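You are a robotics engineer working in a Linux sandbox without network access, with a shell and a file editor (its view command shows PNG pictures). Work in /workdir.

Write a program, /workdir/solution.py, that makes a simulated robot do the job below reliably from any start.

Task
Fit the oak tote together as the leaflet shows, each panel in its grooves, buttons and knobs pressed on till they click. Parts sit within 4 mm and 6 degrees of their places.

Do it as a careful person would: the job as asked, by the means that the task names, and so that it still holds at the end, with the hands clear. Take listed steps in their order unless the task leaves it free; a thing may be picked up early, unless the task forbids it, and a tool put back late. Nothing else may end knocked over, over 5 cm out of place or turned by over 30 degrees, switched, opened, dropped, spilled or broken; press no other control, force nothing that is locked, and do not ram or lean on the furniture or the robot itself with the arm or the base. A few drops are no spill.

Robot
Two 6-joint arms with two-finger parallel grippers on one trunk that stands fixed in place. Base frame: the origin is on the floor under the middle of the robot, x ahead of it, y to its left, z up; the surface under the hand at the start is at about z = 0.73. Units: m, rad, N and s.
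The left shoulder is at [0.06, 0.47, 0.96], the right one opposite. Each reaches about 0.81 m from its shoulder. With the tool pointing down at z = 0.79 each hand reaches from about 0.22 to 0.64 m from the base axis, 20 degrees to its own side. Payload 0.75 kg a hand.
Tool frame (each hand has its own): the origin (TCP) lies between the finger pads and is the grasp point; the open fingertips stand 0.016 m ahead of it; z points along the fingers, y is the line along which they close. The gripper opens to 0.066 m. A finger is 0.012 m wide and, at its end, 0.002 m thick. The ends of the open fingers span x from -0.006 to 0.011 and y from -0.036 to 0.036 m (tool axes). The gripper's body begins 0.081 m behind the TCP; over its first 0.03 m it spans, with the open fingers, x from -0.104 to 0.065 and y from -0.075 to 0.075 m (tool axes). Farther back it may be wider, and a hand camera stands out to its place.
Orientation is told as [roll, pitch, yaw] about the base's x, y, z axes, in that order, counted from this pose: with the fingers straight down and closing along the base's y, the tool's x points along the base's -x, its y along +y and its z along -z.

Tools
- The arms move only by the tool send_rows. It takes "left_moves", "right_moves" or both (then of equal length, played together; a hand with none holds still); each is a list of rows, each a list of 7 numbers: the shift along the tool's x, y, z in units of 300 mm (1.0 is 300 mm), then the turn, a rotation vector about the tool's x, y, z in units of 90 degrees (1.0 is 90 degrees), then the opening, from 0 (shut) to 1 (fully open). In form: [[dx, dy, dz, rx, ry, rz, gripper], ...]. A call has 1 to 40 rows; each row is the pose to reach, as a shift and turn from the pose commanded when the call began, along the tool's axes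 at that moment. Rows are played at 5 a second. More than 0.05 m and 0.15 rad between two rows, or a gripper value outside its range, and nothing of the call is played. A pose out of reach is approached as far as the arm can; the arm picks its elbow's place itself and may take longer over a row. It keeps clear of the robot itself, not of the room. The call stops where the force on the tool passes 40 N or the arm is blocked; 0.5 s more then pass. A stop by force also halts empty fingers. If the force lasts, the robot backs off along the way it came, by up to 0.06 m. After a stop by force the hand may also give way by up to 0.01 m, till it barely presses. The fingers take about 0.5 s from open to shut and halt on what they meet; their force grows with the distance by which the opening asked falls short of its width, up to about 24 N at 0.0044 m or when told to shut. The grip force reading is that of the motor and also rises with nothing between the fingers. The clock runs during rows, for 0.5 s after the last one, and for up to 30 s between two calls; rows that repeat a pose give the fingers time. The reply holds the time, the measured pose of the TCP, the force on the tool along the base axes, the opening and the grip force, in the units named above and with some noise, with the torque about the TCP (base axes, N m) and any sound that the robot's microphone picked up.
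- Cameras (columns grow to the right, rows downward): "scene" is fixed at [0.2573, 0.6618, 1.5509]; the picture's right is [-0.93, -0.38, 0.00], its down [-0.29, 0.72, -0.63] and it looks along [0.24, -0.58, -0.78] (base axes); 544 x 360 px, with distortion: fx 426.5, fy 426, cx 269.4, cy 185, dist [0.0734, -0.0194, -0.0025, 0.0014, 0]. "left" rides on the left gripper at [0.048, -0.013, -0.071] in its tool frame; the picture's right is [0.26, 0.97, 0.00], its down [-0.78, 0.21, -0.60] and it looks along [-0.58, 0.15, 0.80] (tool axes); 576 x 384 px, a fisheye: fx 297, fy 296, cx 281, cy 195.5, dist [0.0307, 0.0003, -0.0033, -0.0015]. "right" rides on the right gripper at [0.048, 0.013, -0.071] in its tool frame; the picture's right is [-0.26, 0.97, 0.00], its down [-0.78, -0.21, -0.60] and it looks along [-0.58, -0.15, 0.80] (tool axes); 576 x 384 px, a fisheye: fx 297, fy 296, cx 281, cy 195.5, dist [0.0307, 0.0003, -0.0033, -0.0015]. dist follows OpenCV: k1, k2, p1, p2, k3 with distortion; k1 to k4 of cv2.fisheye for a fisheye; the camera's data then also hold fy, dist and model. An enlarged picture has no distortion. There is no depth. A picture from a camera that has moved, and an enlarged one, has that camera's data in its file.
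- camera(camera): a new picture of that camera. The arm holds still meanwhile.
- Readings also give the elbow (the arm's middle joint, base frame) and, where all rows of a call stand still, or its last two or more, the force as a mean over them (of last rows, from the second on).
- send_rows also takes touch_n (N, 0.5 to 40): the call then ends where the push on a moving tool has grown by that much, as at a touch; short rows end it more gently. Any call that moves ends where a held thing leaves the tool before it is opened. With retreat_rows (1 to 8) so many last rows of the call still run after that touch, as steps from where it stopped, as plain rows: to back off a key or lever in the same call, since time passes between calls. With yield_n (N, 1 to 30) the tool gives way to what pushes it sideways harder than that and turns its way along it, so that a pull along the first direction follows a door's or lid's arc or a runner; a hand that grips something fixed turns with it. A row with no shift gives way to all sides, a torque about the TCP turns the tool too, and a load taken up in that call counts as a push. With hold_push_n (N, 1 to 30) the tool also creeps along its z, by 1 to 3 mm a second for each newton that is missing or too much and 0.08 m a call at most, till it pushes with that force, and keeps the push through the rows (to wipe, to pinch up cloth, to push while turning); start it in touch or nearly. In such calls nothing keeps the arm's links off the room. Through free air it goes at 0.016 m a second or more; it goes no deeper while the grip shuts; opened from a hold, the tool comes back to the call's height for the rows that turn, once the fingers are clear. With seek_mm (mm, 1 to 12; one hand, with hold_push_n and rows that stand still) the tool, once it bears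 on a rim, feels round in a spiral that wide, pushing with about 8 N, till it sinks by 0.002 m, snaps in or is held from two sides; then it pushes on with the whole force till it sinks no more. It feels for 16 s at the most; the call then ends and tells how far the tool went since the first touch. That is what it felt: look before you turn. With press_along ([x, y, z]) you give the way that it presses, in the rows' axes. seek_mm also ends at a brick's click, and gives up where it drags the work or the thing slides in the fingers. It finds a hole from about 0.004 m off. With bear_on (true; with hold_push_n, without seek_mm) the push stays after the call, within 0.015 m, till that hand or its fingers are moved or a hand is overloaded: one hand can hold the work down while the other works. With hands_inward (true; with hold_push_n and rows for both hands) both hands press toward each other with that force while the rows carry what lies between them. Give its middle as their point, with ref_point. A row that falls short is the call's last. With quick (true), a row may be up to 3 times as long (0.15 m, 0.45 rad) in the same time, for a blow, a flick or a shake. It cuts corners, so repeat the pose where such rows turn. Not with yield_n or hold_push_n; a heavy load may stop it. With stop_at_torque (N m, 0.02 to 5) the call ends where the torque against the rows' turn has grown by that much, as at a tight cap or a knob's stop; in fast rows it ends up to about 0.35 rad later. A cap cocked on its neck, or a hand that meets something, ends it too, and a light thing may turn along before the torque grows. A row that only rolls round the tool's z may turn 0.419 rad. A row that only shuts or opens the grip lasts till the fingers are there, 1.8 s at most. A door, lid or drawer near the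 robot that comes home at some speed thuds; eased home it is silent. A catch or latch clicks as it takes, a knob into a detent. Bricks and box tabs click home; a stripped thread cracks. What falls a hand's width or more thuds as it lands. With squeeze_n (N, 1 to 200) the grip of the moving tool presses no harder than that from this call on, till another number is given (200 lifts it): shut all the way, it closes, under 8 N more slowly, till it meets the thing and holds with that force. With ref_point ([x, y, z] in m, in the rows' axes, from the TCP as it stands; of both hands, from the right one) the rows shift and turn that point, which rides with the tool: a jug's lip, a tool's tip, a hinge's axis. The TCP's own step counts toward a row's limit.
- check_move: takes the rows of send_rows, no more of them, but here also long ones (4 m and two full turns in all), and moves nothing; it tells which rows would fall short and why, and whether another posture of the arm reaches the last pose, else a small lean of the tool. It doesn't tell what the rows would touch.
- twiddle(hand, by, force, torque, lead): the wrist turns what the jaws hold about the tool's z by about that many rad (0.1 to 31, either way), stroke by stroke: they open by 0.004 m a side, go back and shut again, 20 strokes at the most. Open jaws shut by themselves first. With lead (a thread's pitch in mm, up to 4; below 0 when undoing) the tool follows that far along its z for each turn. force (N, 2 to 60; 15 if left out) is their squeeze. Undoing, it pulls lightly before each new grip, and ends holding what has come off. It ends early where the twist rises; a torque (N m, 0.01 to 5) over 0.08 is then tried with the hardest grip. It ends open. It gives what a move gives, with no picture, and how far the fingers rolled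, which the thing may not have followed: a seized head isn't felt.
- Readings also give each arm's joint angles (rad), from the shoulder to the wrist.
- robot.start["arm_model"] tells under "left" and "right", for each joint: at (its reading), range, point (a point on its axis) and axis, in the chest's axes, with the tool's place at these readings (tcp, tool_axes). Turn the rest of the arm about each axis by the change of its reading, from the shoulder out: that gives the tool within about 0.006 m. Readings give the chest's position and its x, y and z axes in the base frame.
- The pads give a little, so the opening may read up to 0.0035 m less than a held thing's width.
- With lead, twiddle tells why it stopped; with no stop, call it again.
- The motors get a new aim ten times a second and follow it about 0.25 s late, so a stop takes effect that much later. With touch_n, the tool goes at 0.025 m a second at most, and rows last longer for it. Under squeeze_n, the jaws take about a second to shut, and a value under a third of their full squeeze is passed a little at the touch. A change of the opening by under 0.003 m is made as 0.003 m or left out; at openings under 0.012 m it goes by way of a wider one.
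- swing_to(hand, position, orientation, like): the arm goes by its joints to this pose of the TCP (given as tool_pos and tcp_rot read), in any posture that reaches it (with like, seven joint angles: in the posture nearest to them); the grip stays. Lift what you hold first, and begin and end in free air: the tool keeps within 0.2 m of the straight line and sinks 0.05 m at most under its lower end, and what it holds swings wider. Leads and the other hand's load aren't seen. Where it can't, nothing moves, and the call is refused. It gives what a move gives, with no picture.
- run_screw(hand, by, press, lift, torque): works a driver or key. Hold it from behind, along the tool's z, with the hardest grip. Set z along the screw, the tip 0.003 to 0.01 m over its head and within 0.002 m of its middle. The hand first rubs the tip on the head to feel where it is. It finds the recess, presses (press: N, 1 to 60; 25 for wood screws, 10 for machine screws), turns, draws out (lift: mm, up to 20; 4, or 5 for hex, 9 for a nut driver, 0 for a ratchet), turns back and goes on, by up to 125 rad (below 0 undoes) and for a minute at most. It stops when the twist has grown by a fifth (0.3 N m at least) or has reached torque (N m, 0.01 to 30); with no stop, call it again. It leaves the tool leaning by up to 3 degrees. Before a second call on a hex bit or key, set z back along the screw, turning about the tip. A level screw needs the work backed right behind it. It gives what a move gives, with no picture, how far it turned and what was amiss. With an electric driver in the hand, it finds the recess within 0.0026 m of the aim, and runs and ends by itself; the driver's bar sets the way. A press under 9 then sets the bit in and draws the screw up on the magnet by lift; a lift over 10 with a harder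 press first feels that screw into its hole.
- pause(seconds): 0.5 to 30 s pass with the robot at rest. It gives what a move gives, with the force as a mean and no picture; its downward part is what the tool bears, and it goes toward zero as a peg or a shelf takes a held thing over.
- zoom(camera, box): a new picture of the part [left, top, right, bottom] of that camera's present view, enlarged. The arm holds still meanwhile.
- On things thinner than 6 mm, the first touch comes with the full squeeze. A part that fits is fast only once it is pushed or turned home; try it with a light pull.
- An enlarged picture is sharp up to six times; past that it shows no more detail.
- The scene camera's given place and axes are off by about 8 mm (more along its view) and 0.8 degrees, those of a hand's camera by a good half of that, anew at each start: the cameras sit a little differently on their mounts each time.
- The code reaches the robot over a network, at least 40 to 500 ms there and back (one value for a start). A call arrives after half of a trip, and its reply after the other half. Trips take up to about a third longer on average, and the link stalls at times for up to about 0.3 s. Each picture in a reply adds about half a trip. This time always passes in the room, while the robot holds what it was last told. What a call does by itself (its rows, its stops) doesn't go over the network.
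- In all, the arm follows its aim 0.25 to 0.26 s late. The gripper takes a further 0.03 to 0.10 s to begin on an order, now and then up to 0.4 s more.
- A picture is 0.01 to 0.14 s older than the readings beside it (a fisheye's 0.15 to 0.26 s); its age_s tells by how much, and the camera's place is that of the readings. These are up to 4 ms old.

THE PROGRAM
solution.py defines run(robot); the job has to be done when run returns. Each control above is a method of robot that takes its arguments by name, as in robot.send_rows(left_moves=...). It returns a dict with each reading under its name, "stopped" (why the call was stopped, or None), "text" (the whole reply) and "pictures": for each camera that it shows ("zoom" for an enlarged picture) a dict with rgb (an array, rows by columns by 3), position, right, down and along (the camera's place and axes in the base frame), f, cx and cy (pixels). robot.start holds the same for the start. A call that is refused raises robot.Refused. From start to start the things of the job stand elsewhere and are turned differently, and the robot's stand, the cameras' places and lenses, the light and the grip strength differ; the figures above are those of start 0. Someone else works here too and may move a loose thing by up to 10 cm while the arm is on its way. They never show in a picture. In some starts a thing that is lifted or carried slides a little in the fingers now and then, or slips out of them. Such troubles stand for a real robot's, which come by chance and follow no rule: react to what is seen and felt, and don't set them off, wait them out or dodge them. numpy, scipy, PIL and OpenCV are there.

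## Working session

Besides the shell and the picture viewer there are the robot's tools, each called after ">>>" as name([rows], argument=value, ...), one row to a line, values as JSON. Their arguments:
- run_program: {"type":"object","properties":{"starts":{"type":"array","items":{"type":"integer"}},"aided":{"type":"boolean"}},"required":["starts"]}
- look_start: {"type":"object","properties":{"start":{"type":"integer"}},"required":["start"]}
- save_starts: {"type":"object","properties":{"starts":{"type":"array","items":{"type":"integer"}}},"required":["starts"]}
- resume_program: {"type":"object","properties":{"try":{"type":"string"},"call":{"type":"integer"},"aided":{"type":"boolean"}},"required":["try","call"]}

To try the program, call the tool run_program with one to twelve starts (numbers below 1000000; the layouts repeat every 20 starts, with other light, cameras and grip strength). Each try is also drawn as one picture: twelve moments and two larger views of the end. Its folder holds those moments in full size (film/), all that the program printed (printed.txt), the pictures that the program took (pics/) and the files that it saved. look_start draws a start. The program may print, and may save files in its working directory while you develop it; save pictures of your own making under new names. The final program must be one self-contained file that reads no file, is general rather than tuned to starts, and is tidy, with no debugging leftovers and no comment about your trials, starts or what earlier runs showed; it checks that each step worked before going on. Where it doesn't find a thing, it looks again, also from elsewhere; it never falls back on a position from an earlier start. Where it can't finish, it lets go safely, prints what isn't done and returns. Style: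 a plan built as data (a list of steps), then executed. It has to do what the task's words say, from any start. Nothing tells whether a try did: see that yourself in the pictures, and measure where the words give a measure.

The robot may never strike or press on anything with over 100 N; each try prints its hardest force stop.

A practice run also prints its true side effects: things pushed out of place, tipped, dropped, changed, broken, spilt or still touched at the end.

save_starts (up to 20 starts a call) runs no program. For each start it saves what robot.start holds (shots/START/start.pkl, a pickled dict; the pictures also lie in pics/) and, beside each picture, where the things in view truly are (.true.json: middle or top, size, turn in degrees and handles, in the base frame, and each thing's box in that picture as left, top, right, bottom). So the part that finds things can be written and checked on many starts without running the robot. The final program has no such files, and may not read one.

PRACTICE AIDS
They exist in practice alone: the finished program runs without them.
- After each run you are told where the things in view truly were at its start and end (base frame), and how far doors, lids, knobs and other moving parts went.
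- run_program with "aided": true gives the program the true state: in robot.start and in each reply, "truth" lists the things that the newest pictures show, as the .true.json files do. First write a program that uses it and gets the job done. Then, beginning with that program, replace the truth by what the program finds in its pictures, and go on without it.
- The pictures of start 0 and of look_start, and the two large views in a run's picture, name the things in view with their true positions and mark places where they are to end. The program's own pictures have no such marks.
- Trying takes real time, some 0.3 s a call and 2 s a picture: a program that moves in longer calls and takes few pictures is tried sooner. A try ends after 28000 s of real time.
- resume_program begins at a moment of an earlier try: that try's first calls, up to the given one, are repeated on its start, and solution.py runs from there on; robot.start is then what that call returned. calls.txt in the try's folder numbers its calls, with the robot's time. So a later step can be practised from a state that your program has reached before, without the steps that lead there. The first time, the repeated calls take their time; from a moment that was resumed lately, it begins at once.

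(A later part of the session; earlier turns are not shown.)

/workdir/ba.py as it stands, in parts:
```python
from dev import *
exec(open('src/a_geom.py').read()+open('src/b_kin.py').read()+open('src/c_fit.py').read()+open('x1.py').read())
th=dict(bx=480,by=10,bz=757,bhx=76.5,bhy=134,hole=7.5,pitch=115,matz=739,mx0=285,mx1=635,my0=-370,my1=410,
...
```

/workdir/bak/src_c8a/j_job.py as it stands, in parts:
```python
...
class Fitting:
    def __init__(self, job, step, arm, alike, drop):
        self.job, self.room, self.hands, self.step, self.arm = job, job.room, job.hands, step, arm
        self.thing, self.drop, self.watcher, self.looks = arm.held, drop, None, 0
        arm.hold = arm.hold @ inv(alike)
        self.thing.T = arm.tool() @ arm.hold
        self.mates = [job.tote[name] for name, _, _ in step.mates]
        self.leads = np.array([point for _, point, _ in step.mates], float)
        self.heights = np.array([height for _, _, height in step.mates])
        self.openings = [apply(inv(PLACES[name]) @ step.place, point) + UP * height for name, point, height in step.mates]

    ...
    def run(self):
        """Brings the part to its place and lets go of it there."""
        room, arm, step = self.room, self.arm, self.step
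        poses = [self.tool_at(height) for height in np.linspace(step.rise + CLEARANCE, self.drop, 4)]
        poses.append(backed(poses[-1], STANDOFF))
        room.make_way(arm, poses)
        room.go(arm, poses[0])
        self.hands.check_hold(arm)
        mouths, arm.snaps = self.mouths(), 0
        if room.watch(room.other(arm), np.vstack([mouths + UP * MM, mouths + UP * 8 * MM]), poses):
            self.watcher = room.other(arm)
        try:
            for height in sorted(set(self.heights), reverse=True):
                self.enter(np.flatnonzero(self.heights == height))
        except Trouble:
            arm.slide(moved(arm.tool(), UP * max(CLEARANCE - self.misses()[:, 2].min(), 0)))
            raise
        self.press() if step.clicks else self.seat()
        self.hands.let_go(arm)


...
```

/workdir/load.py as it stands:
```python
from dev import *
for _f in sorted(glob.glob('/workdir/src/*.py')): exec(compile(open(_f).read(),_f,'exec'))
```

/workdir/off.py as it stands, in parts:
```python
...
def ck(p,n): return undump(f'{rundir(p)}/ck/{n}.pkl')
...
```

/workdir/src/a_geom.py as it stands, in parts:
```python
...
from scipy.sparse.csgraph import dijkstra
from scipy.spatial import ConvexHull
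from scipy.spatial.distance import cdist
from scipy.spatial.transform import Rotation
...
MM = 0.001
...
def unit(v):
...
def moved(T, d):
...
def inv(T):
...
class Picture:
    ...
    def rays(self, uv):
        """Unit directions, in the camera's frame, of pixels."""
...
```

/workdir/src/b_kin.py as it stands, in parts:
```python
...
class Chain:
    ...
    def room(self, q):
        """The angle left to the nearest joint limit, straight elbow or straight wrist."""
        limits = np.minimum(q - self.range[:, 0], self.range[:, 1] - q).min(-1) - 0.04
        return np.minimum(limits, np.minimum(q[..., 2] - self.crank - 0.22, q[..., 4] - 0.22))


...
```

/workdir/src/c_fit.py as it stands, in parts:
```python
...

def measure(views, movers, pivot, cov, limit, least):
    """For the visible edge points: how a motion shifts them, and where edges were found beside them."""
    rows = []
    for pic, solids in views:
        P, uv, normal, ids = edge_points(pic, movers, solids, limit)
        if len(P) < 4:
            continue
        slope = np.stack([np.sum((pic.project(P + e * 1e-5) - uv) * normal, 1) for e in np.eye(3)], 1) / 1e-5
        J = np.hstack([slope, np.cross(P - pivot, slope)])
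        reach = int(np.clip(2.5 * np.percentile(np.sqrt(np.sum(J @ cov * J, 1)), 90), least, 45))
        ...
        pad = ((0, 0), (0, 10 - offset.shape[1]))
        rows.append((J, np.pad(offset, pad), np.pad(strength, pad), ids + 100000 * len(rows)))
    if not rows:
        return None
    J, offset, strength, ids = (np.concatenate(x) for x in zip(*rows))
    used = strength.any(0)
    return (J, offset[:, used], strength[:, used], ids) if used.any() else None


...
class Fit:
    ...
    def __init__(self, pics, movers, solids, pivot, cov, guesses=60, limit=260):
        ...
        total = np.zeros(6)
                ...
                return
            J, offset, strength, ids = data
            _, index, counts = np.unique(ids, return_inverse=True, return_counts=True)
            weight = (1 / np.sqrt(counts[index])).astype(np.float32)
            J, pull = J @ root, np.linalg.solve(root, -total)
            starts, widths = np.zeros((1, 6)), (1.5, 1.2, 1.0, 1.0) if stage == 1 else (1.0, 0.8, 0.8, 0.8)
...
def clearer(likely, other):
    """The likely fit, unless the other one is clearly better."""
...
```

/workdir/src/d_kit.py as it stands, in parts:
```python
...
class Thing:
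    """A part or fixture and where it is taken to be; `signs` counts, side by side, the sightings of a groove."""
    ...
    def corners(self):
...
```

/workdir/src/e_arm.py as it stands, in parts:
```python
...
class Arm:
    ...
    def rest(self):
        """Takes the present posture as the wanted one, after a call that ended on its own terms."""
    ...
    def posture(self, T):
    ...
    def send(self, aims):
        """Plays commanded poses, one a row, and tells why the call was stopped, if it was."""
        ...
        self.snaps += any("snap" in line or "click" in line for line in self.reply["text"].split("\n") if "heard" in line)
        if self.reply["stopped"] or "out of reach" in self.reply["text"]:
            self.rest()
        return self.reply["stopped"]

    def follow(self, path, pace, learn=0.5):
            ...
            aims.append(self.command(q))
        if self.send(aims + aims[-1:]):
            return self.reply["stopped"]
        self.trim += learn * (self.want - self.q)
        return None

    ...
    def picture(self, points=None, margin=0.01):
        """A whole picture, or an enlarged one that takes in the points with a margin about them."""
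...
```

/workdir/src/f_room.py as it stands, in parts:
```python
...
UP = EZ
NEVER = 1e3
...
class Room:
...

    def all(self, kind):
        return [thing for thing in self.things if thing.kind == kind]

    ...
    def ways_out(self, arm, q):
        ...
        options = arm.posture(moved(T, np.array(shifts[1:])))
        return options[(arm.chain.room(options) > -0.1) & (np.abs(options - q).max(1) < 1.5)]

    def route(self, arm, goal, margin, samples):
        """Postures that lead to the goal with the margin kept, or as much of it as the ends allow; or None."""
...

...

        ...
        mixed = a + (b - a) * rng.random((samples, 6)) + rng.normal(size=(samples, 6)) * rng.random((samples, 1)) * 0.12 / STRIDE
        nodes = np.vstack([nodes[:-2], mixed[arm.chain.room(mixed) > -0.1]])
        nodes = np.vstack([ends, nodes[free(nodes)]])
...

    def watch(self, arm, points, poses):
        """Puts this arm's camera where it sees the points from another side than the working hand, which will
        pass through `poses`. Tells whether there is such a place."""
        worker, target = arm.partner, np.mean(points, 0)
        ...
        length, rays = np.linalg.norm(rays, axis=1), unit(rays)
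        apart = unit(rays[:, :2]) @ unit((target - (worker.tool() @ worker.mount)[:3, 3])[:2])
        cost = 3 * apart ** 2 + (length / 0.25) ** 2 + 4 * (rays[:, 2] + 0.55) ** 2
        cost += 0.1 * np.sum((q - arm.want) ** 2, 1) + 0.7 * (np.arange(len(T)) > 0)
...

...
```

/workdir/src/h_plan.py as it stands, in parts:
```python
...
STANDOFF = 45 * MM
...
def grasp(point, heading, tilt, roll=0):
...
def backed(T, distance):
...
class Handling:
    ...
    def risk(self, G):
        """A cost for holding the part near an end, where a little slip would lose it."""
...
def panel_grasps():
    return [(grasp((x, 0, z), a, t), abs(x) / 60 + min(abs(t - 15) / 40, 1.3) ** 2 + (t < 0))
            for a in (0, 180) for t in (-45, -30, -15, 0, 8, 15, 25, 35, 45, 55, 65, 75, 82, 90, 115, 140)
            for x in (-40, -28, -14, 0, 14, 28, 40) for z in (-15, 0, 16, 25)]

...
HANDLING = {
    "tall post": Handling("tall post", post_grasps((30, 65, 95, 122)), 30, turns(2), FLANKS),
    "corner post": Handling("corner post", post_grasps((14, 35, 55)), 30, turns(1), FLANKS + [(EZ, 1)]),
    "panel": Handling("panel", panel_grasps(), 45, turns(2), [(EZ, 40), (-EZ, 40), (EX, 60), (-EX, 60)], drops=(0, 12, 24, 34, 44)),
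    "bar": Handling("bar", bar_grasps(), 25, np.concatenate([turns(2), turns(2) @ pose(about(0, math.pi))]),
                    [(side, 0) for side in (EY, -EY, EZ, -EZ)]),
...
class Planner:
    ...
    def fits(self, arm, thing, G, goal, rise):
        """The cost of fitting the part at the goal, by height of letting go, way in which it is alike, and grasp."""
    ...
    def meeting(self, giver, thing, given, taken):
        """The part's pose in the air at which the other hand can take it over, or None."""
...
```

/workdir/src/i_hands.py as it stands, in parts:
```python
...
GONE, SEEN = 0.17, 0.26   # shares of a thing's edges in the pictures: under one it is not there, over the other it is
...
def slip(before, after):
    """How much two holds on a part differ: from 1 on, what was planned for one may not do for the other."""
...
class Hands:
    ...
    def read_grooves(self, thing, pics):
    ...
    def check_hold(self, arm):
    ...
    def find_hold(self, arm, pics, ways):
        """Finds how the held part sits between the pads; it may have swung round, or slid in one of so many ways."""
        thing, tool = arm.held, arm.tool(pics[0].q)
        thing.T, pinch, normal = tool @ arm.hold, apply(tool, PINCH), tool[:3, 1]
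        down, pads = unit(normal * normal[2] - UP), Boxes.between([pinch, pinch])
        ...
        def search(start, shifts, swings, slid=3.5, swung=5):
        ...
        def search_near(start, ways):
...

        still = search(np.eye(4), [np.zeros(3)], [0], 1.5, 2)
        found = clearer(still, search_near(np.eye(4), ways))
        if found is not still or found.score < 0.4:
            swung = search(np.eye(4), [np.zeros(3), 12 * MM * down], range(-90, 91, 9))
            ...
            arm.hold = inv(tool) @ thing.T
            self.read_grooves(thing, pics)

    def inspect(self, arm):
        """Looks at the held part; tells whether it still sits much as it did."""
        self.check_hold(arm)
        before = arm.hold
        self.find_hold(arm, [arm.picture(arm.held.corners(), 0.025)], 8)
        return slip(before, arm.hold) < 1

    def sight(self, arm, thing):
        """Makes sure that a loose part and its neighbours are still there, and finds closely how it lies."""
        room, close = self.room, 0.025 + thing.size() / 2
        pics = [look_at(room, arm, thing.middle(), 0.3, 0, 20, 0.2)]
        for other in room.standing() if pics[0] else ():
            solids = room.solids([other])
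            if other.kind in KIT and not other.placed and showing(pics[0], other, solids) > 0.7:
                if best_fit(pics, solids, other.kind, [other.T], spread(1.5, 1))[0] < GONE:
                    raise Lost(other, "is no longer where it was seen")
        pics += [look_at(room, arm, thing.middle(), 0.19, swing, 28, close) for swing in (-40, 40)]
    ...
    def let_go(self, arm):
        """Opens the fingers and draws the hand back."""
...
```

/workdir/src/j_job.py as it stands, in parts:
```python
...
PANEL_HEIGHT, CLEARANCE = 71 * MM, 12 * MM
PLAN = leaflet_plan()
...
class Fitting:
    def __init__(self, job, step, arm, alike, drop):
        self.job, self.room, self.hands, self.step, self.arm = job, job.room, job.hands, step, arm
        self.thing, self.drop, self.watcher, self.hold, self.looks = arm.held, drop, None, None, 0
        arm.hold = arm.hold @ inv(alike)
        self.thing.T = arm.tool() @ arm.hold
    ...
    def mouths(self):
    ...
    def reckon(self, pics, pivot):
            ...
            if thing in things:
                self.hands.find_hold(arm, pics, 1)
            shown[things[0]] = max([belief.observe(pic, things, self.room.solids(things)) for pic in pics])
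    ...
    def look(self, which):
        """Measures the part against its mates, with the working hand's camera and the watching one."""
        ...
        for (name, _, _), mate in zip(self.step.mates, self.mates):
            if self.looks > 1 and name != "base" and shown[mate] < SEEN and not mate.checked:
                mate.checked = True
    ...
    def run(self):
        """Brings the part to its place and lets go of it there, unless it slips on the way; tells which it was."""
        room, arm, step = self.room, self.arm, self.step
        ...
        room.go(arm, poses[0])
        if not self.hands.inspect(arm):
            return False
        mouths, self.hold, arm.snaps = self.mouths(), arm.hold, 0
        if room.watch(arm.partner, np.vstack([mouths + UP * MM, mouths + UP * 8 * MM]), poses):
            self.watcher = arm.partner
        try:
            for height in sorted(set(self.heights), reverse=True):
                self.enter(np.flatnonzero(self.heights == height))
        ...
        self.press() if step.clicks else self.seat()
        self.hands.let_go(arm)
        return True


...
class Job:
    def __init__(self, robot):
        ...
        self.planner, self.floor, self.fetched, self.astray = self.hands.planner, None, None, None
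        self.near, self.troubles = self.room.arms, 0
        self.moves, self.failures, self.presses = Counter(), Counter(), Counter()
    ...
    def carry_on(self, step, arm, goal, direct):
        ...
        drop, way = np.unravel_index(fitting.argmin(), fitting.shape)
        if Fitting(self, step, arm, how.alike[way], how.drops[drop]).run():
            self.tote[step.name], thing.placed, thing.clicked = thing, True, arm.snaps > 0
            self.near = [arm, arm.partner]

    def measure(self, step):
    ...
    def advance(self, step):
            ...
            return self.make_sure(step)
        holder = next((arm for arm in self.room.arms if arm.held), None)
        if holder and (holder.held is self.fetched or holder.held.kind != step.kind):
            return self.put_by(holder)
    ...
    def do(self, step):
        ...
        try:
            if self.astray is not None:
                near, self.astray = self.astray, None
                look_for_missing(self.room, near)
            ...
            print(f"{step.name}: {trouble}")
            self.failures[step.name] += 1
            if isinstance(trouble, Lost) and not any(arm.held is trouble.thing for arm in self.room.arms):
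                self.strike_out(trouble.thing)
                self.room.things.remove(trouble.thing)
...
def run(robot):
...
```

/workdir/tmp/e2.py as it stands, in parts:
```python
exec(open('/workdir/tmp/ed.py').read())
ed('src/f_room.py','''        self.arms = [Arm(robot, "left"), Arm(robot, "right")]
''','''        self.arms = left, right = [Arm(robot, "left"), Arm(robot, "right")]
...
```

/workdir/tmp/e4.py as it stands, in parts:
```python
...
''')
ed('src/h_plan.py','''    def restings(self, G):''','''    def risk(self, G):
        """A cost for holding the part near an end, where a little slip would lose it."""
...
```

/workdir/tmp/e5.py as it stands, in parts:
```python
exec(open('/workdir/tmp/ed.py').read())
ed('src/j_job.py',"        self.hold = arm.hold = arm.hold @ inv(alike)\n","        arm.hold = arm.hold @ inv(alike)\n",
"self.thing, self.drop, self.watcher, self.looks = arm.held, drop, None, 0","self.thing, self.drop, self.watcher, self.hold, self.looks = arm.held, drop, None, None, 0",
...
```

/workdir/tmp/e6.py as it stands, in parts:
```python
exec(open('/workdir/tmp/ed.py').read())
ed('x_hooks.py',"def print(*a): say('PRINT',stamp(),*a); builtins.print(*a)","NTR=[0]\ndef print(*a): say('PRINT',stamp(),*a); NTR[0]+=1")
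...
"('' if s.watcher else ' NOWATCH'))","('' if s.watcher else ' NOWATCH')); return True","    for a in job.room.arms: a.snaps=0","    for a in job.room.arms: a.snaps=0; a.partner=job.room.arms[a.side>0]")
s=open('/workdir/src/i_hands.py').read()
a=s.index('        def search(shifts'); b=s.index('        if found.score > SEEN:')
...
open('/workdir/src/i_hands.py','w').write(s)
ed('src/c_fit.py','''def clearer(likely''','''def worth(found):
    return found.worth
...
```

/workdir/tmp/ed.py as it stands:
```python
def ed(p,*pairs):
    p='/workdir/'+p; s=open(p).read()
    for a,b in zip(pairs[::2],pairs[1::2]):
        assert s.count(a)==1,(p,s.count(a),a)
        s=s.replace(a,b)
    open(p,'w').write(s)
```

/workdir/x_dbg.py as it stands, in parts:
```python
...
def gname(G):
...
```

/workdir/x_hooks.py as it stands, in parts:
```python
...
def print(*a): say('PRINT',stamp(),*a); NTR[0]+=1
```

```bash
cd /workdir && export OMP_NUM_THREADS=1 OPENBLAS_NUM_THREADS=1 && cat > tmp/e1.py <<'E'
exec(open('/workdir/tmp/ed.py').read())
ed('src/a_geom.py','from scipy.spatial import ConvexHull\n','from scipy.spatial import ConvexHull, KDTree\n')
ed('src/c_fit.py','''def measure(views, movers, pivot, cov, limit, least):
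    """For the visible edge points: how a motion shifts them, and where edges were found beside them."""''',
'''def edge_weights(uv, normal, ids):
    """What each edge point counts: less on a long line, and less where several lines fall together in the picture."""
    _, line, counts = np.unique(ids, return_inverse=True, return_counts=True)
    i, j = KDTree(uv).query_pairs(9, output_type="ndarray").T
    together = (np.abs(np.sum((uv[i] - uv[j]) * normal[i], 1)) < 2) & (np.abs(np.sum(normal[i] * normal[j], 1)) > 0.97)
    i, j, lines = i[together], j[together], np.eye(len(counts), dtype=bool)[line]
    lines[i, line[j]] = lines[j, line[i]] = True
    return (1 / np.sqrt(counts[line]) / lines.sum(1)).astype(np.float32)


def measure(views, movers, pivot, cov, limit, least):
    """For the visible edge points: how a motion shifts them, where edges were found beside them, and their weights."""''',
'np.pad(strength, pad), ids + 100000 * len(rows)))','np.pad(strength, pad), edge_weights(uv, normal, ids)))',
'''    J, offset, strength, ids = (np.concatenate(x) for x in zip(*rows))''','''    J, offset, strength, weight = (np.concatenate(x) for x in zip(*rows))''',
'strength[:, used], ids) if used','strength[:, used], weight) if used',
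'''            J, offset, strength, ids = data
            _, index, counts = np.unique(ids, return_inverse=True, return_counts=True)
            weight = (1 / np.sqrt(counts[index])).astype(np.float32)
''','''            J, offset, strength, weight = data
''')
ed('src/h_plan.py','''            for a in (0, 180) for t in (-45, -30, -15, 0, 8, 15, 25, 35, 45, 55, 65, 75, 82, 90, 115, 140)
            for x in (-40, -28, -14, 0, 14, 28, 40) for z in (-15, 0, 16, 25)]''',
'''            for a, end in ((0, -46), (180, 46)) for t in (-45, -30, -15, 0, 8, 15, 25, 35, 45, 55, 65, 70, 75, 82, 90, 115, 140)
            for x in [-40, -28, -14, 0, 14, 28, 40] + [end] * (50 < t < 85) for z in (-15, 0, 16, 25)]''',
'drops=(0, 12, 24, 34, 44))','drops=(0, 12, 24, 34, 44, 54))')
ed('src/f_room.py','''    def watch(self, arm, points, poses):
        """Puts this arm's camera where it sees the points from another side than the working hand, which will
        pass through `poses`. Tells whether there is such a place."""''',
'''    def watch(self, arm, points, poses, along):
        """Puts this arm's camera where it sees the points roughly along a line, clear of the working hand, which will
        pass through `poses`. Tells whether there is such a place."""''',
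'''        apart = unit(rays[:, :2]) @ unit((target - (worker.tool() @ worker.mount)[:3, 3])[:2])
        cost = 3 * apart ** 2 + (length''','''        cost = 3 - 3 * (unit(rays[:, :2]) @ along[:2]) ** 2 + (length''')
ed('src/i_hands.py','''        """Finds how the held part sits between the pads; it may have swung round, or slid in one of so many ways."""
        thing, tool = arm.held, arm.tool(pics[0].q)''',
'''        """Finds how the held part sits between the pads; it may have swung round, or slid in one of so many ways.
        Tells whether it showed."""
        thing, tool = arm.held, arm.tool(next((pic.q for pic in pics if pic.arm is arm), None))''',
'''        still = search(np.eye(4), [np.zeros(3)], [0], 1.5, 2)
        found = clearer(still, search_near(np.eye(4), ways))
        if found is not still or found.score < 0.4:''','''        still = search(np.eye(4), [np.zeros(3)], [0], 1.5, 2)
        found = clearer(still, search_near(np.eye(4), ways)) if ways else still
        if ways and (found is not still or found.score < 0.4):''',
'''            self.read_grooves(thing, pics)

    def inspect(self, arm):
        """Looks at the held part; tells whether it still sits much as it did."""
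        self.check_hold(arm)
        before = arm.hold
        self.find_hold(arm, [arm.picture(arm.held.corners(), 0.025)], 8)
        return slip(before, arm.hold) < 1
''','''            self.read_grooves(thing, pics)
        return found.score > SEEN

    def inspect(self, arm, in_doubt=False):
        """Looks at the held part, and from the side as well if it seems to have slipped; tells whether it still sits
        much as it did."""
        self.check_hold(arm)
        before, thing, T = arm.hold, arm.held, arm.tool()
        pic = arm.picture(thing.corners(), 0.025)
        if not self.find_hold(arm, [pic], 8) or slip(before, arm.hold) > 1 or in_doubt:
            if self.room.watch(arm.partner, thing.corners(), [T, backed(T, STANDOFF), moved(T, -UP * 0.03)], T[:3, 1]):
                seen, arm.hold = arm.hold, before
                if self.find_hold(arm, [arm.partner.picture(thing.corners(), 0.035)], 8):
                    seen = arm.hold
                arm.hold = seen
                self.find_hold(arm, [pic], 0)
        return slip(before, arm.hold) < 1
''')
ed('src/j_job.py','self.hands.find_hold(arm, pics, 1)','self.hands.find_hold(arm, pics, 1 if self.looks else 8)',
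'''        self.thing, self.drop, self.watcher, self.hold, self.looks = arm.held, drop, None, None, 0
        arm.hold = arm.hold @ inv(alike)''','''        self.thing, self.drop, self.watcher, self.looks = arm.held, drop, None, 0
        self.hold = arm.hold = arm.hold @ inv(alike)''',
'''        """Brings the part to its place and lets go of it there, unless it slips on the way; tells which it was."""''',
'''        """Brings the part to its place and lets go of it there."""''',
'''        if not self.hands.inspect(arm):
            return False
        mouths, self.hold, arm.snaps = self.mouths(), arm.hold, 0
        if room.watch(arm.partner, np.vstack([mouths + UP * MM, mouths + UP * 8 * MM]), poses):
            self.watcher = arm.partner
        try:
''','''        mouths, arm.snaps = self.mouths(), 0
        across = unit(np.cross(UP, mouths.mean(0) - (arm.tool() @ arm.mount)[:3, 3]))
        if room.watch(arm.partner, np.vstack([mouths + UP * MM, mouths + UP * 8 * MM]), poses, across):
            self.watcher = arm.partner
        try:
            self.look(np.flatnonzero(self.heights == step.rise))
''','''        self.hands.let_go(arm)
        return True
''','''        self.hands.let_go(arm)
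''','''        if Fitting(self, step, arm, how.alike[way], how.drops[drop]).run():
            self.tote[step.name], thing.placed, thing.clicked = thing, True, arm.snaps > 0
            self.near = [arm, arm.partner]
''','''        Fitting(self, step, arm, how.alike[way], how.drops[drop]).run()
        self.tote[step.name], thing.placed, thing.clicked = thing, True, arm.snaps > 0
        self.near = [arm, arm.partner]
''',
'''        self.near, self.troubles = self.room.arms, 0''','''        self.near, self.troubles, self.in_doubt = self.room.arms, 0, None''',
'''        try:
            if self.astray is not None:''','''        try:
            if self.in_doubt:
                arm, self.in_doubt = self.in_doubt, None
                self.hands.inspect(arm, in_doubt=True)
            if self.astray is not None:''',
'''            self.failures[step.name] += 1
''','''            self.failures[step.name] += 1
            self.in_doubt = self.room.holder() if self.failures[step.name] < 5 else None
''',
'''        holder = next((arm for arm in self.room.arms if arm.held), None)
''','''        holder = self.room.holder()
''',
'if self.looks > 1 and name','if self.looks > 2 and name')
ed('src/f_room.py','''    def all(self, kind):''','''    def holder(self):
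        return next((arm for arm in self.arms if arm.held), None)

    def all(self, kind):''')
E
python tmp/e1.py; grep -n "watch(" src/*.py t_dry.py; sed -n '/def look(self, which)/,/def enter/p' src/j_job.py; grep -n "def look_at" -A22 src/g_find.py; cat t_dry.py | head -60
```

```text
src/f_room.py:177:    def watch(self, arm, points, poses, along):
src/i_hands.py:80:            if self.room.watch(arm.partner, thing.corners(), [T, backed(T, STANDOFF), moved(T, -UP * 0.03)], T[:3, 1]):
src/j_job.py:162:        if room.watch(arm.partner, np.vstack([mouths + UP * MM, mouths + UP * 8 * MM]), poses, across):
    def look(self, which):
        """Measures the part against its mates, with the working hand's camera and the watching one."""
        arm, thing = self.arm, self.thing
        self.hands.check_hold(arm)
        self.job.level_tote()
        mouths, corners = self.mouths(), thing.corners()
        around = (mouths[which, None] + np.array(square(0, 0, 0.03)) @ np.eye(2, 3)).reshape(-1, 3)
        corners[:, 2] = np.minimum(corners[:, 2], mouths[which[0], 2] + 0.05)
        pics = [arm.picture(np.vstack([around, corners]), 0.01)]
        if self.watcher:
            pics.append(self.watcher.picture(np.vstack([around, mouths, thing.corners()]), 0.025))
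        shown = self.reckon(pics, mouths[which].mean(0))
        self.looks += 1
        if shown[thing] < SEEN or slip(self.hold, arm.hold) > 1.5:
            raise Trouble(f"the {thing.kind} has slipped in the fingers")
        if thing.misturned():
            raise Trouble(f"the grooves of the {thing.kind} face the wrong way")
        for (name, _, _), mate in zip(self.step.mates, self.mates):
            if self.looks > 2 and name != "base" and shown[mate] < SEEN and not mate.checked:
                mate.checked = True
                self.job.home.remove(name)
                raise Trouble(f"the {name} does not show in its place")

    def enter(self, which):
39:def look_at(room, arm, target, distance, swing, tilt, reach, roll=0):
40-    """A picture of all within `reach` of the target; `swing` is counted from the arm's own bearing on it."""
41-    bearing = math.atan2(*(target - arm.chain.shoulder)[1::-1])
42-    T = room.viewpoint(arm, target, distance, bearing + swing * arm.side * DEG, tilt * DEG, roll * arm.side * DEG)
43-    if T is None:
44-        return None
45-    room.set_opening(arm, FULL_GAP)
46-    room.make_way(arm, [T])
47-    room.go(arm, T)
48-    pic = arm.picture(target, reach)
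49-    pic.screens += [(one.held.shape, inv(pic.T) @ one.held.T) for one in room.arms if one.held]
50-    return pic
51-
52-
53-def calibrate(room):
54-    """Sights the base board from several postures of each arm. Gives the calibration and the pictures."""
55-    calibration, base, pics, target = Calibration(room.arms), None, [], np.array([0.48, -0.06, TABLE])
56-    elsewhere = itertools.cycle((0.15, -0.27, -0.06))
57-    for arm in room.arms:
58-        room.park(arm.partner)
59-        seen = 0
60-        for distance, swing, tilt, roll in SIGHTINGS * 3:
61-            reach = 0.23 if base else 0.3
# dry run of the plan with an ideal robot: t_dry.py [-v] N...
from off import *
import time, load
V='-v' in sys.argv; LOG=[]
def note(*a): LOG.append(' '.join(map(str,a)))
def follow(s,path,pace=0,learn=0):
    s.q=s.want=np.atleast_2d(path)[-1]
    if s.held: s.held.T=s.tool()@s.hold
Arm.follow=follow
def grip(s,o,rows=0): s.opening=o; s.gap=o if o else s.pinch
Hands.read_grooves=lambda *a:None
Arm.grip=grip
Arm.picture=lambda s,*a,**k:None
Hands.inspect=lambda s,arm:True
Hands.check_hold=lambda s,arm:None
class F: score=1; motion=np.eye(4)
Hands.locate=lambda *a,**k:F
def sight(s,arm,thing):
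    for d,sw,t in((.3,0,20),(.19,-40,28),(.19,40,28)):
        b=math.atan2(*(thing.middle()-arm.chain.shoulder)[1::-1]); T=s.room.viewpoint(arm,thing.middle(),d,b+sw*arm.side*DEG,t*DEG)
        if T is None: note('NOVIEW'); continue
        s.room.set_opening(arm,FULL_GAP); s.room.make_way(arm,[T]); s.room.go(arm,T)
    thing.checked=True
Hands.sight=sight
@hook(Hands,'take')
def _(old,s,arm,thing,G,d,c=PLAIN): arm.pinch=HANDLING[thing.kind].width(G); return old(s,arm,thing,G,d,c)
def enter(s,which): s.arm.slide(s.tool_at(s.heights[which[0]]+9*MM)); s.arm.slide(s.tool_at(s.heights[which[0]]-5*MM))
Fitting.enter=enter; Fitting.press=Fitting.seat
def sure(s,step): s.tote[step.name].T=s.tote['base'].T@step.place; s.home.add(step.name)
Job.make_sure=sure
def short(G): z=G[:3,2]; p=apply(G,PINCH)*1e3; return f'({p[0]:.0f},{p[2]:.0f})t{math.degrees(math.acos(-z[2])):.0f}'
@hook(Hands,'pick')
def _(old,s,arm,thing,G,c):
    r=arm.room(c.tool(thing.T@G)); note(('FETCH '+thing.kind+' ' if job.fetched else '')+arm.name[0].upper()+short(G)+(f' skew{np.round(rotvec(c.skew)[[0,2]]/DEG)}' if c.skew[1,1]<1 else '')+('^' if c.higher else '')+('|' if c.slack<.009 else '')+(f' room{r:.2f}' if r<.05 else '')); return old(s,arm,thing,G,c)
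@hook(Hands,'hand_over')
def _(old,s,arm,G,p): note('PASS'+short(G)); return old(s,arm,G,p)
@hook(Hands,'set_down')
def _(old,s,arm,p,r): note(f'REST{np.round(r[:3,3]*1e3).astype(int)}'+('lying' if r[2,2]<.5 else '')+('lean' if turn_between(p,r)>.1 else '')); return old(s,arm,p,r)
@hook(Fitting,'run')
def _(old,s):
    r=min(s.arm.room(s.tool_at(h)) for h in (s.drop,s.step.rise+.012)); g=s.arm.boxes(s.arm.posture(s.tool_at(s.drop)),HANDLING[s.step.kind].opening(inv(s.arm.hold)),False).gap(s.room.obstacles())
    old(s); note('>'+(f' drop{s.drop*1e3:.0f}' if s.drop else '')+(f' room{r:.2f}' if r<.1 else '')+(f' gap{g*1e3:.1f}' if g<.003 else '')+('' if s.watcher else ' NOWATCH')); return True
load.print=lambda *a:note('!!',*a)
for n in map(int,[a for a in sys.argv[1:] if a!='-v']):
    job,base=undump(f'tmp/found{n}.pkl'); job.home=set(); job.fetched=job.astray=None; job.moves,job.failures,job.presses=Counter(),Counter(),Counter(); job.room.fringe=FRINGE.at(job.room.mat.T); t=time.time(); out=[]
    for th in job.room.things: th.checked=th.placed=th.clicked=False; th.judged=None; th.signs=np.zeros(4)
    for a in job.room.arms: a.snaps=0; a.partner=job.room.arms[a.side>0]
    for k,step in enumerate(PLAN):
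        LOG.clear()
        try:
            while step.name not in job.home: job.do(step)
        except Trouble as e: dump((job,step),f'tmp/fail{n}.pkl'); out.append(f'{k}: '+' '.join(LOG[:3])+' FAIL'); break
        line=' '.join(LOG)
        if V or any(w in line for w in('!!','drop','room','REST','NO','gap','skew')) or line.count('PASS')>1: out.append(f'{k}: {line}')
    print(n,f'{time.time()-t:.0f}s',' | '.join(out),flush=True)
```

```bash
cd /workdir && grep -v CHECKPOINT runs/028_start30/out.txt | grep -B12 -A8 "PRINT \[365\|PRINT \[418" | cut -c1-170 | grep -vE "edged|plunged|  look"; grep -v CHECKPOINT runs/028_start35/out.txt | grep -B7 -A5 "PRINT \[444" | cut -c1-170; python t_en.py 028 | tail -30
```

```text
STEP 4 near left post [326 t782 cpu175]
[332 t799 cpu176] sight corner post [ 0.2 -0.3 -0.1] 0deg tilt 0 0.51 v[73, 74, 75]
[332 t799 cpu177] pick left corner post [600.  31. 754.] p[ 0.  0. 55.] az180 t55   room 0.16
  see v76 [-0.2  0.4 -0.1  0.3  0.2  0.2] 0.50/55
  shut [ 0.2  0.2  0.   0.4 -0.1  0.2] F[-12.5, 6.8, 4.6] gap 45.1
  hold v77  [ 0.1 -0.2 -0.9  0.9  0.4 -0.8] 0.53/30 0.53/30 0.53/30 gap 25.2
[340 t818 cpu179] set down left at [296.  32. 754.]  
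  hold v78  [ 0.1 -0.  -0.   0.1 -0.1  0.2] 0.46/24 0.46/23 0.46/24 gap 25.2
  let go at [297.5  29.9 755.5] [-0.3 -0.1] F[-7.0, 7.7, 6.4] gap 25.2
[356 t857 cpu181] sight corner post [ 0.8 -0.4  0.7] 1deg tilt 0 0.51 v[79, 80, 81]
[356 t857 cpu181] pick left corner post [298.  29. 755.] p[ 0.  0. 35.] az0 t25   room 0.35
  see v82 [-0.4 -0.1 -0.1  0.1 -0.1  0.1] 0.49/37
PRINT [365 t876 cpu181] near left post: the left hand did not get hold of the corner post
[373 t897 cpu183] sight corner post [ 0.3  0.1 -0. ] 0deg tilt 0 0.51 v[83, 84, 85]
[373 t897 cpu183] pick left corner post [298.  30. 755.] p[ 0.  0. 35.] az0 t25   room 0.35
  see v86 [-0.3 -0.3  0.   0.1 -0.1  0. ] 0.50/38
  shut [ 0.1 -0.2 -0.3  0.1  0.1  0.1] F[0.1, -1.8, 4.0] gap 45.1
  hold v87  [ 0.3  0.3 -0.8 -0.7  2.   0.1] 0.44/17 0.44/17 0.44/17 gap 25.2
[381 t914 cpu184] fit left p[-0. -1. 34.] az-91 t27 drop 0 room 0.43
  hold v88  [ 0.6 -0.4 -0.7 -0.6 -1.   0.6] 0.52/22 0.52/22 0.52/22 gap 25.2
  seated 3 [ 1.  -0.5  1.6] F[-1.9, 3.6, 12.6] gap 25.2
  let go at [414.1  22.5 759.4] [-0.3  0.2] F[-1.9, 3.6, 12.6] gap 25.2
[407 t965 cpu190] measure [-0.2  0.   0.5  0.   0.  -0.3] 0.61 v[93, 94] 
STEP 5 near right post [407 t965 cpu190]
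[415 t992 cpu191] sight corner post [-0.7  0.6  1.1] 1deg tilt 90 0.46 v[95, 96, 97]
[415 t992 cpu192] pick left corner post [672. 235. 742.] p[ 0.  0. 14.] az90 t128 [12.  0.] ^ room 0.04
  see v98 [ 0.9 -0.7  0.1 -0.1  0.2 -0.4] 0.01/1
  see v99 [-0.1 -0.2  0.   0.1  6.  -1.5] 0.01/1
PRINT [418 t999 cpu193] near right post: the corner post is not where it was seen
[427 t1019 cpu196] searched {'corner post': 1} found [('corner post', array([685., 344., 742.]), 89)]
[433 t1039 cpu197] sight corner post [-0.1  0.1  0.3] 1deg tilt 90 0.44 v[100, 101, 102]
[433 t1039 cpu198] pick left corner post [662. 322. 742.] p[ 0.  0. 14.] az90 t128  ^ room 0.06
  see v103 [-0.5 -0.3 -0.   0.1 -0.3  0.2] 0.41/33
  shut [ 0.8 -0.3 -0.2 -0.   0.  -0.4] F[-14.6, 6.2, 4.0] gap 45.1
  hold v104  [ 0.2  0.  -1.1  0.4  0.5 -0.3] 0.35/10 0.35/10 0.36/10 0.35/10 0.35/10 0.37/11 0.35/10 0.36/11 0.35/10 gap 25.2
[441 t1055 cpu202] hand over from left p[ 0.  0. 35.] az180 t25 at [278. -83. 922.]
  hold v105  [-0.   0.1  0.2  0.2 -0.1  0.3] 0.41/14 0.41/14 0.41/14 gap 25.2
[430 t939 cpu157] pick right panel [ 432. -222.  779.] p[28.  0.  0.] az180 t65   room 0.30
  see v116 [ 0.8  1.9 -0.2  0.1  0.1  0.1] 0.61/14
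  shut [ 1.   0.3 -0.8 -0.1 -0.  -0.4] F[-4.1, -0.2, 3.9] gap 25.8
  hold v117  [ 0.7 -0.1  1.3  0.2 -0.5  0.1] 0.60/7 0.63/8 0.65/8 gap 4.9
[440 t961 cpu161] hand over from right p[ 0.  0. 25.] az0 t25 at [289. 109. 899.]
   !! call 442 None ['right hand out of reach, approached as far as the arm can: row 13 (row 13: joint 6 at its end (1 is at the shoulder); short by 0.004 m and 0.035 rad
  hold v118  [ 0.5 -0.1  0.9 -0.  -0.4 -0.4] 0.66/8 0.68/9 0.70/9 gap 4.9
PRINT [444 t977 cpu162] near left panel: out of the left hand's reach
[444 t977 cpu165] hand over from right p[ 0.  0. 25.] az0 t25 at [289. 109. 898.]
  hold v119  [-0.2 -0.1  0.4  0.   0.1  0.1] 0.62/7 0.62/8 0.64/8 gap 4.9
  see v120 [-2.6 -7.  -2.8  1.6  1.1 -1.9] 0.56/20
  shut [-0.4  1.  -0.6  0.3  0.  -0.1] F[3.7, -1.6, 3.4] gap 24.9
  let go at [290.5 108.8 905. ] [-22.8  34.7] F[-5.5, -7.6, 1.6] gap 4.9
tall tries [13  3  2  1  0  1] fails 15 edge calls 4.1 in: mean [0.17 0.29] sd [0.29 0.26] | rim z [-0.56  0.4   0.66] edged rms ok/no [0.61 0.8 ] [0.68 1.  ]
corner tries [30  2  2  4] fails 18 edge calls 3.6 in: mean [-0.32 -0.21] sd [0.36 0.35] | rim z [-0.9  -0.35  0.4 ] edged rms ok/no [0.84 0.65] [1.03 1.07]
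side0 tries [30  2] fails 2 edge calls 5.7 in: mean [0.24 0.17] sd [0.87 0.45] | rim z [0.33 0.45 0.57] edged rms ok/no [0.33 0.32] [0.47 2.07]
side1 tries [32] fails 0 edge calls 4.8 in: mean [-0.18 -0.17] sd [0.71 0.46] | rim z [0. 0. 0.] edged rms ok/no [0.47 0.5 ]
end tries [16] fails 0 edge calls 6.6 in: mean [-0.73 -0.24] sd [0.59 0.36] | rim z [0. 0. 0.] edged rms ok/no [0.81 0.45]
button tries [32  0  1] fails 2 edge calls 5.8 in: mean [-0.27  0.1 ] sd [0.26 0.35] | rim z [-1.66 -1.5  -1.34] edged rms ok/no [0.53 0.43] [0.55 0.32]
bar tries [7 1] fails 1 edge calls 1.1 in: mean [0.08 0.15] sd [0.58 0.83] | rim z [-6.05 -6.05 -6.05] edged rms ok/no [0.71 0.52] [1.75 2.1 ]
knob tries [15  0  1] fails 2 edge calls 2.6 in: mean [ 0.01 -0.16] sd [0.27 0.53] | rim z [-1.04 -0.8  -0.56] edged rms ok/no [0.67 0.43] [0.29 0.32]
```

```bash
cd /workdir && grep -h '!! call' runs/028_start*/out.txt | grep -v "heard" | cut -c1-700 | head; grep -h '!! call' runs/028_start*/out.txt | grep "heard" | sed 's/.*None//' | sed 's/[0-9.]\+/N/g' | sort | uniq -c; sed -n 355,366p runs/028_start30/calls.txt; grep -A26 "STEP 1 near tall" runs/028_start32/out.txt | grep -v CHECK | cut -c1-150 | tail -22
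```

```text
   !! call 442 None ['right hand out of reach, approached as far as the arm can: row 13 (row 13: joint 6 at its end (1 is at the shoulder); short by 0.004 m and 0.035 rad)']
     48  ['heard: snap']
355 857.3 s send_rows
356 857.7 s zoom
357 859.9 s send_rows
358 864.8 s send_rows
359 865.1 s zoom
360 867.7 s send_rows
361 869.7 s send_rows
362 871.0 s send_rows
363 872.3 s send_rows
364 873.7 s send_rows
365 876.2 s send_rows
366 879.2 s send_rows
  shut [ 0.5 -0.1  0.9 -0.  -0.1  0. ] F[-5.8, 2.0, 4.0] gap 44.9
  hold v28  [ 0.1 -0.3 -0.1  0.4 -0.6 -0.9] 0.51/27 0.51/27 0.50/25 gap 24.9
[174 t372 cpu81] fit left p[ 0. -0. 66.] az-90 t44 drop 0 room 0.29
  hold v29  [-0.6  0.2  0.3 -0.4 -0.3 -0. ] 0.56/32 0.56/32 0.56/32 gap 24.9
  look v[30, 31] miss [ 1.  -0.1  8.3] rot [ 0.1 -0.5 -1.1] sc [75 59] tote [-0.9 -0.8 -0.2] F[-11.5, 9.9, 0.8] gap 24.9
  edged 4 [-0.7 -0.6  3.4] [ 0.6 -0.7  3.4  0.2  0.  -0.2] F[-2.8, 2.6, -1.4] gap 24.9
  plunged 3 [-0.8  0.6 -0.3] F[-7.1, 8.0, 9.4] gap 24.9
  look v[32, 33] miss [-0.4 -0.4 -0.3] rot [ 0.7 -0.   0.4] sc [73 62] tote [-0.1 -0.5 -0.3] F[-7.1, 8.0, 9.4] gap 24.9
  look v[34, 35] miss [1.  0.9 4.5] rot [ 0.4 -0.7  0.4] sc [74 59] tote [-0.1 -0.1  0. ] F[12.8, -11.3, -6.2] gap 24.9
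  edged 5 [-0.6 -1.5  3.4] [ 1.5 -0.6  3.4 -0.3 -0.1  0.4] F[-2.8, 2.2, -1.6] gap 24.9
  plunged 3 [-0.7 -2.7  0.5] F[-5.7, 5.2, 8.3] gap 24.9
  look v[36, 37] miss [-0.5 -3.5  0.6] rot [0.2 0.1 0.9] sc [73 59] tote [ 0.3  0.1 -0.2] F[-5.7, 5.2, 8.3] gap 24.9
  look v[38, 39] miss [ 0.4 -1.8  5.6] rot [ 0.2 -0.1  0.3] sc [74 58] tote [-0.3  0.1 -0.2] F[10.4, -10.9, -6.2] gap 24.9
  edged 5 [-0.9 -0.2  3. ] [ 0.8 -1.   3.  -0.  -0.3 -0.1] F[-0.9, -0.2, -1.7] gap 24.9
  plunged 3 [-0.3  0.2 -0.5] F[-3.1, 3.0, 7.0] gap 24.9
  look v[40, 41] miss [-0.3 -0.5 -0.5] rot [-0.1  0.2  0. ] sc [75 60] tote [-0.  -0.3 -0.2] F[-3.1, 3.0, 7.0] gap 24.9
  look v[42, 43] miss [ 0.2 -0.5  6.5] rot [ 0.3 -0.3 -0. ] sc [73 60] tote [ 0.2 -0.   0.1] F[0.1, -1.3, -7.1] gap 24.9
  edged 4 [-0.  -1.8  3.5] [ 1.1 -0.5  3.5 -0.  -0.3 -0.1] F[-5.1, 2.5, -1.5] gap 24.9
  plunged 3 [-0.8 -2.3 -0. ] F[-7.1, 6.7, 8.9] gap 24.9
  look v[44, 45] miss [-0.6 -3.2  0.6] rot [-0.5 -0.   0.1] sc [72 59] tote [ 0.1  0.1 -0.3] F[-7.1, 6.7, 8.9] gap 24.9
  look v[46, 47] miss [-0.2 -1.9  5.3] rot [-0.3  0.1  0.1] sc [73 58] tote [-0.1 -0.1 -0.1] F[9.0, -8.9, -6.4] gap 24.9
  edged 4 [-1.6 -0.6  3. ] [ 0.7 -0.7  3.   0.2  0.2  0.3] F[-5.0, 5.4, 1.6] gap 24.9
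```

```bash
cd /workdir && export OMP_NUM_THREADS=1 OPENBLAS_NUM_THREADS=1 && sed -n 439,448p runs/028_start35/calls.txt; cat > t_1.py <<'E'
from off import *
np.set_printoptions(precision=2,suppress=True,linewidth=200)
for n in (440,444):
    job=ck('028_start35',n); l,r=job.room.arms; print(n,r.q,r.tool()[:3,3],r.reply['right_joint angles'],r.held.T[:3,3],l.q)
job=ck('028_start35',440); l,r=job.room.arms; how=HANDLING['panel']
G=grasp((0,0,25),0,25); place=job.planner.meeting(r,r.held,inv(r.hold),G); print(place[:3,3],r.posture(place@inv(r.hold)),l.posture(place@G))
p=job.room.route(r,r.posture(place@inv(r.hold)),.02,40); print(p[::len(p)//12],r.chain.room(p).min())
E
python t_1.py
```

```text
439 961.3 s send_rows
440 961.5 s zoom
441 971.0 s send_rows
442 974.5 s send_rows
443 974.7 s zoom
444 976.7 s send_rows
445 986.2 s send_rows
446 986.4 s zoom
447 992.7 s send_rows
448 992.9 s zoom
440 [ 0.07  0.61  2.    1.38  1.2  -2.6 ] [ 0.43 -0.25  0.83] [0.073, 0.614, 0.0, 1.998, 1.381, 1.197, -2.601] [ 0.43 -0.22  0.82] [ 1.08  0.42  1.32 -0.53  0.96  1.12]
444 [-0.    0.58  1.84  1.18  1.73 -3.05] [ 0.4  -0.28  0.92] [0.0, 0.581, 0.0, 1.841, 1.18, 1.724, -3.054] [ 0.38 -0.25  0.92] [-0.05 -0.39  2.    0.13  1.53 -0.31]
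[0.29 0.11 0.9 ] [ 0.97  0.61  1.36  0.87  0.88 -0.64] [ 0.51  0.44  1.79  1.21  1.37 -1.55]
[[ 0.07  0.61  1.99  1.39  1.19 -2.6 ]
 [ 0.03  0.59  1.92  1.29  1.46 -2.84]
 [-0.    0.58  1.84  1.19  1.73 -3.08]
 [ 0.09  0.58  1.77  1.12  1.67 -2.79]
 [ 0.2   0.59  1.7   1.05  1.58 -2.44]
 [ 0.31  0.6   1.63  0.99  1.49 -2.09]
 [ 0.42  0.61  1.55  0.92  1.4  -1.74]
 [ 0.52  0.61  1.48  0.85  1.3  -1.4 ]
 [ 0.63  0.62  1.41  0.79  1.21 -1.05]
 [ 0.74  0.63  1.34  0.72  1.12 -0.7 ]
 [ 0.83  0.57  1.44  0.81  1.   -0.72]
 [ 0.92  0.51  1.54  0.91  0.88 -0.74]
 [ 0.96  0.54  1.48  0.91  0.85 -0.7 ]] -0.08958094193997998
```

```bash
cd /workdir && export OMP_NUM_THREADS=1 OPENBLAS_NUM_THREADS=1 && cat > tmp/e2.py <<'E'
exec(open('/workdir/tmp/ed.py').read())
ed('src/b_kin.py','''        """The angle left to the nearest joint limit, straight elbow or straight wrist."""
        limits = np.minimum(q - self.range[:, 0], self.range[:, 1] - q).min(-1) - 0.04
        return np.minimum(limits, np.minimum(q[..., 2] - self.crank - 0.22, q[..., 4] - 0.22))''',
'''        """The angle left, less a reserve, to a straight elbow or wrist, or to a joint's end, where it reads -0.08."""
        ends = np.minimum(q - self.range[:, 0], self.range[:, 1] - q).min(-1) - 0.04
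        return np.min([ends, 2 * ends, q[..., 2] - self.crank - 0.22, q[..., 4] - 0.22], 0)''')
ed('src/f_room.py','return options[(arm.chain.room(options) > -0.1)','return options[(arm.chain.room(options) > -0.06)','mixed[arm.chain.room(mixed) > -0.1]','mixed[arm.chain.room(mixed) > 0]')
ed('src/e_arm.py','''        if self.reply["stopped"] or "out of reach" in self.reply["text"]:
            self.rest()
        return self.reply["stopped"]''','''        stopped = self.reply["stopped"] or ("out of reach" if "out of reach" in self.reply["text"] else None)
        if stopped:
            self.rest()
        return stopped''','''        if self.send(aims + aims[-1:]):
            return self.reply["stopped"]
        self.trim += learn * (self.want - self.q)
        return None''','''        stopped = self.send(aims + aims[-1:])
        self.trim += learn * (self.want - self.q)
        return stopped''')
ed('src/h_plan.py','''    return [(grasp((x, 0, z), a, t), abs(x) / 60 + min(abs(t - 15) / 40, 1.3) ** 2 + (t < 0))
            for a, end in ((0, -46), (180, 46)) for t in (-45, -30, -15, 0, 8, 15, 25, 35, 45, 55, 65, 70, 75, 82, 90, 115, 140)
            for x in [-40, -28, -14, 0, 14, 28, 40] + [end] * (50 < t < 85) for z in (-15, 0, 16, 25)]''',
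'''    """Grasps all over the panel, and some at its upper corners for the farthest reach."""
    ways = list(itertools.product((-40, -28, -14, 0, 14, 28, 40), (-15, 0, 16, 25), (0, 180),
                                  (-45, -30, -15, 0, 8, 15, 25, 35, 45, 55, 65, 75, 82, 90, 115, 140)))
    ways += [(x, z, 90 + 90 * np.sign(x), t) for x in (-46, -40, 40, 46) for z in (22, 29) for t in (60, 67, 71, 75, 79)]
    return [(grasp((x, 0, z), a, t), abs(x) / 60 + min(abs(t - 15) / 40, 1.3) ** 2 + (t < 0)) for x, z, a, t in ways]''',
'drops=(0, 12, 24, 34, 44, 54))','drops=(0, 12, 24, 34, 44, 52, 59))')
ed('t_dry.py','Hands.inspect=lambda s,arm:True','Hands.inspect=lambda s,arm,**k:True; Fitting.look=lambda *a:None','job.fetched=job.astray=None','job.fetched=job.astray=job.in_doubt=None')
E
python tmp/e2.py; cat load.py | head -20; cat t_d3.py; cat > t_1.py <<'E'
from off import *
job=ck('028_start39',489); step=PLAN[6]; room=job.room; how=HANDLING['panel']
T0={t:t.T for t in room.things}
for d in (-3,0,2,4,6,8):
    for t in room.things: t.T=moved(T0[t],np.array([.72,-.69,0])*d*MM)
    goal=job.tote['base'].T@step.place; arm=room.arms[0]
    c=job.planner.fits(arm,Thing('panel',goal),how.G,goal,step.rise+CLEARANCE)+how.costs+how.risk(how.G); i=np.unravel_index(c.argmin(),c.shape)
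    print(d,(c<NEVER).sum(),round(c.min(),1),how.drops[i[0]],gname(how.G[i[2]]),arm.room(moved(goal@how.alike[i[1]]@how.G[i[2]],np.outer([how.drops[i[0]],.152],UP))).round(2)*100)
E
python t_1.py
```

```text
from dev import *
for _f in sorted(glob.glob('/workdir/src/*.py')): exec(compile(open(_f).read(),_f,'exec'))
from off import *
import time, load
np.set_printoptions(precision=0,suppress=True)
LOG=[]
@hook(Search,'admit')
def _(old,s,kind,found,*a):
    LOG[:]=found; return old(s,kind,found,*a)
@hook(Calibration,'solve')
def _(old,s):
    old(s); r=[]
    for arm,q,L,seen,info in s.sightings:
        tool=arm.tool(q); e=untwist(tool@arm.mount@seen@inv(L.T),tool[:3,3]); r.append(e@info@e)
    print('  cal',[sum(x[2] is L for x in s.sightings) for L in s.landmarks],np.percentile(r,[50,90,100]),f'{time.time()-t:.0f}s')
@hook(Search,'find')
def _(old,S,kind,count):
    old(S,kind,count); out=[]; W=shift(.48+d[0],.01+d[1],.7587)@inv(base.T)
    if kind=='tall post': print('  panels',np.array([min(norm(apply(W,p.middle())-x[1:4]) for x in TRUTH[n])*1e3 for p in room.all('panel')]))
    for s,T in sorted(LOG,key=first,reverse=True)[:count+2]:
        th=Thing(kind,W@T); p=th.middle(); used=any(T is x.T for x in room.things)
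        e=min([(norm(p-x[1:4]),x[4]) for x in TRUTH[n] if x[0]==kind],default=(1,0))
        tilt=math.acos(np.clip(T[2,2],-1,1))/DEG
        out.append(f"{'+' if used else '-'}{s*100:.0f}"+(f"(e{e[0]*1e3:.0f}" if e[0]<.014 else f"({p*1e3}")+(f" t{tilt:.0f}" if tilt>3 else '')+(f" y{wrap(yaw_of(T)-e[1]*DEG)/DEG:.0f}" if kind=='corner post' and e[0]<.014 and used and tilt<9 else '')+")")
    print(f'  {kind:11s}',*out,f'{time.time()-t:.0f}s')
for n in map(int,sys.argv[1:]):
    job,base,pics=undump(f'runs/024_start{n}/survey.pkl'); d=SHIFT[n]; room=job.room; room.table=TABLE; t=time.time(); print(n)
    cal=Calibration(room.arms); cal.landmarks=[base]
    survey(room,cal,pics); job.tote={'base':base}; job.floor=base.T[2,3]
    dump((job,base),f'tmp/found{n}.pkl')
-3 82 12.1 0.059000000000000004 p[46.  0. 22.] az180 t67 [1. 6.]
0 32 13.7 0.059000000000000004 p[46.  0. 29.] az180 t71 [-2.  7.]
2 8 15.2 0.059000000000000004 p[46.  0. 29.] az180 t71 [-5.  2.]
4 0 1000.0 0.0 p[0. 0. 0.] az0 t15 [-29. -22.]
6 0 1000.0 0.0 p[0. 0. 0.] az0 t15 [-30. -22.]
8 0 1000.0 0.0 p[0. 0. 0.] az0 t15 [-30. -22.]
```

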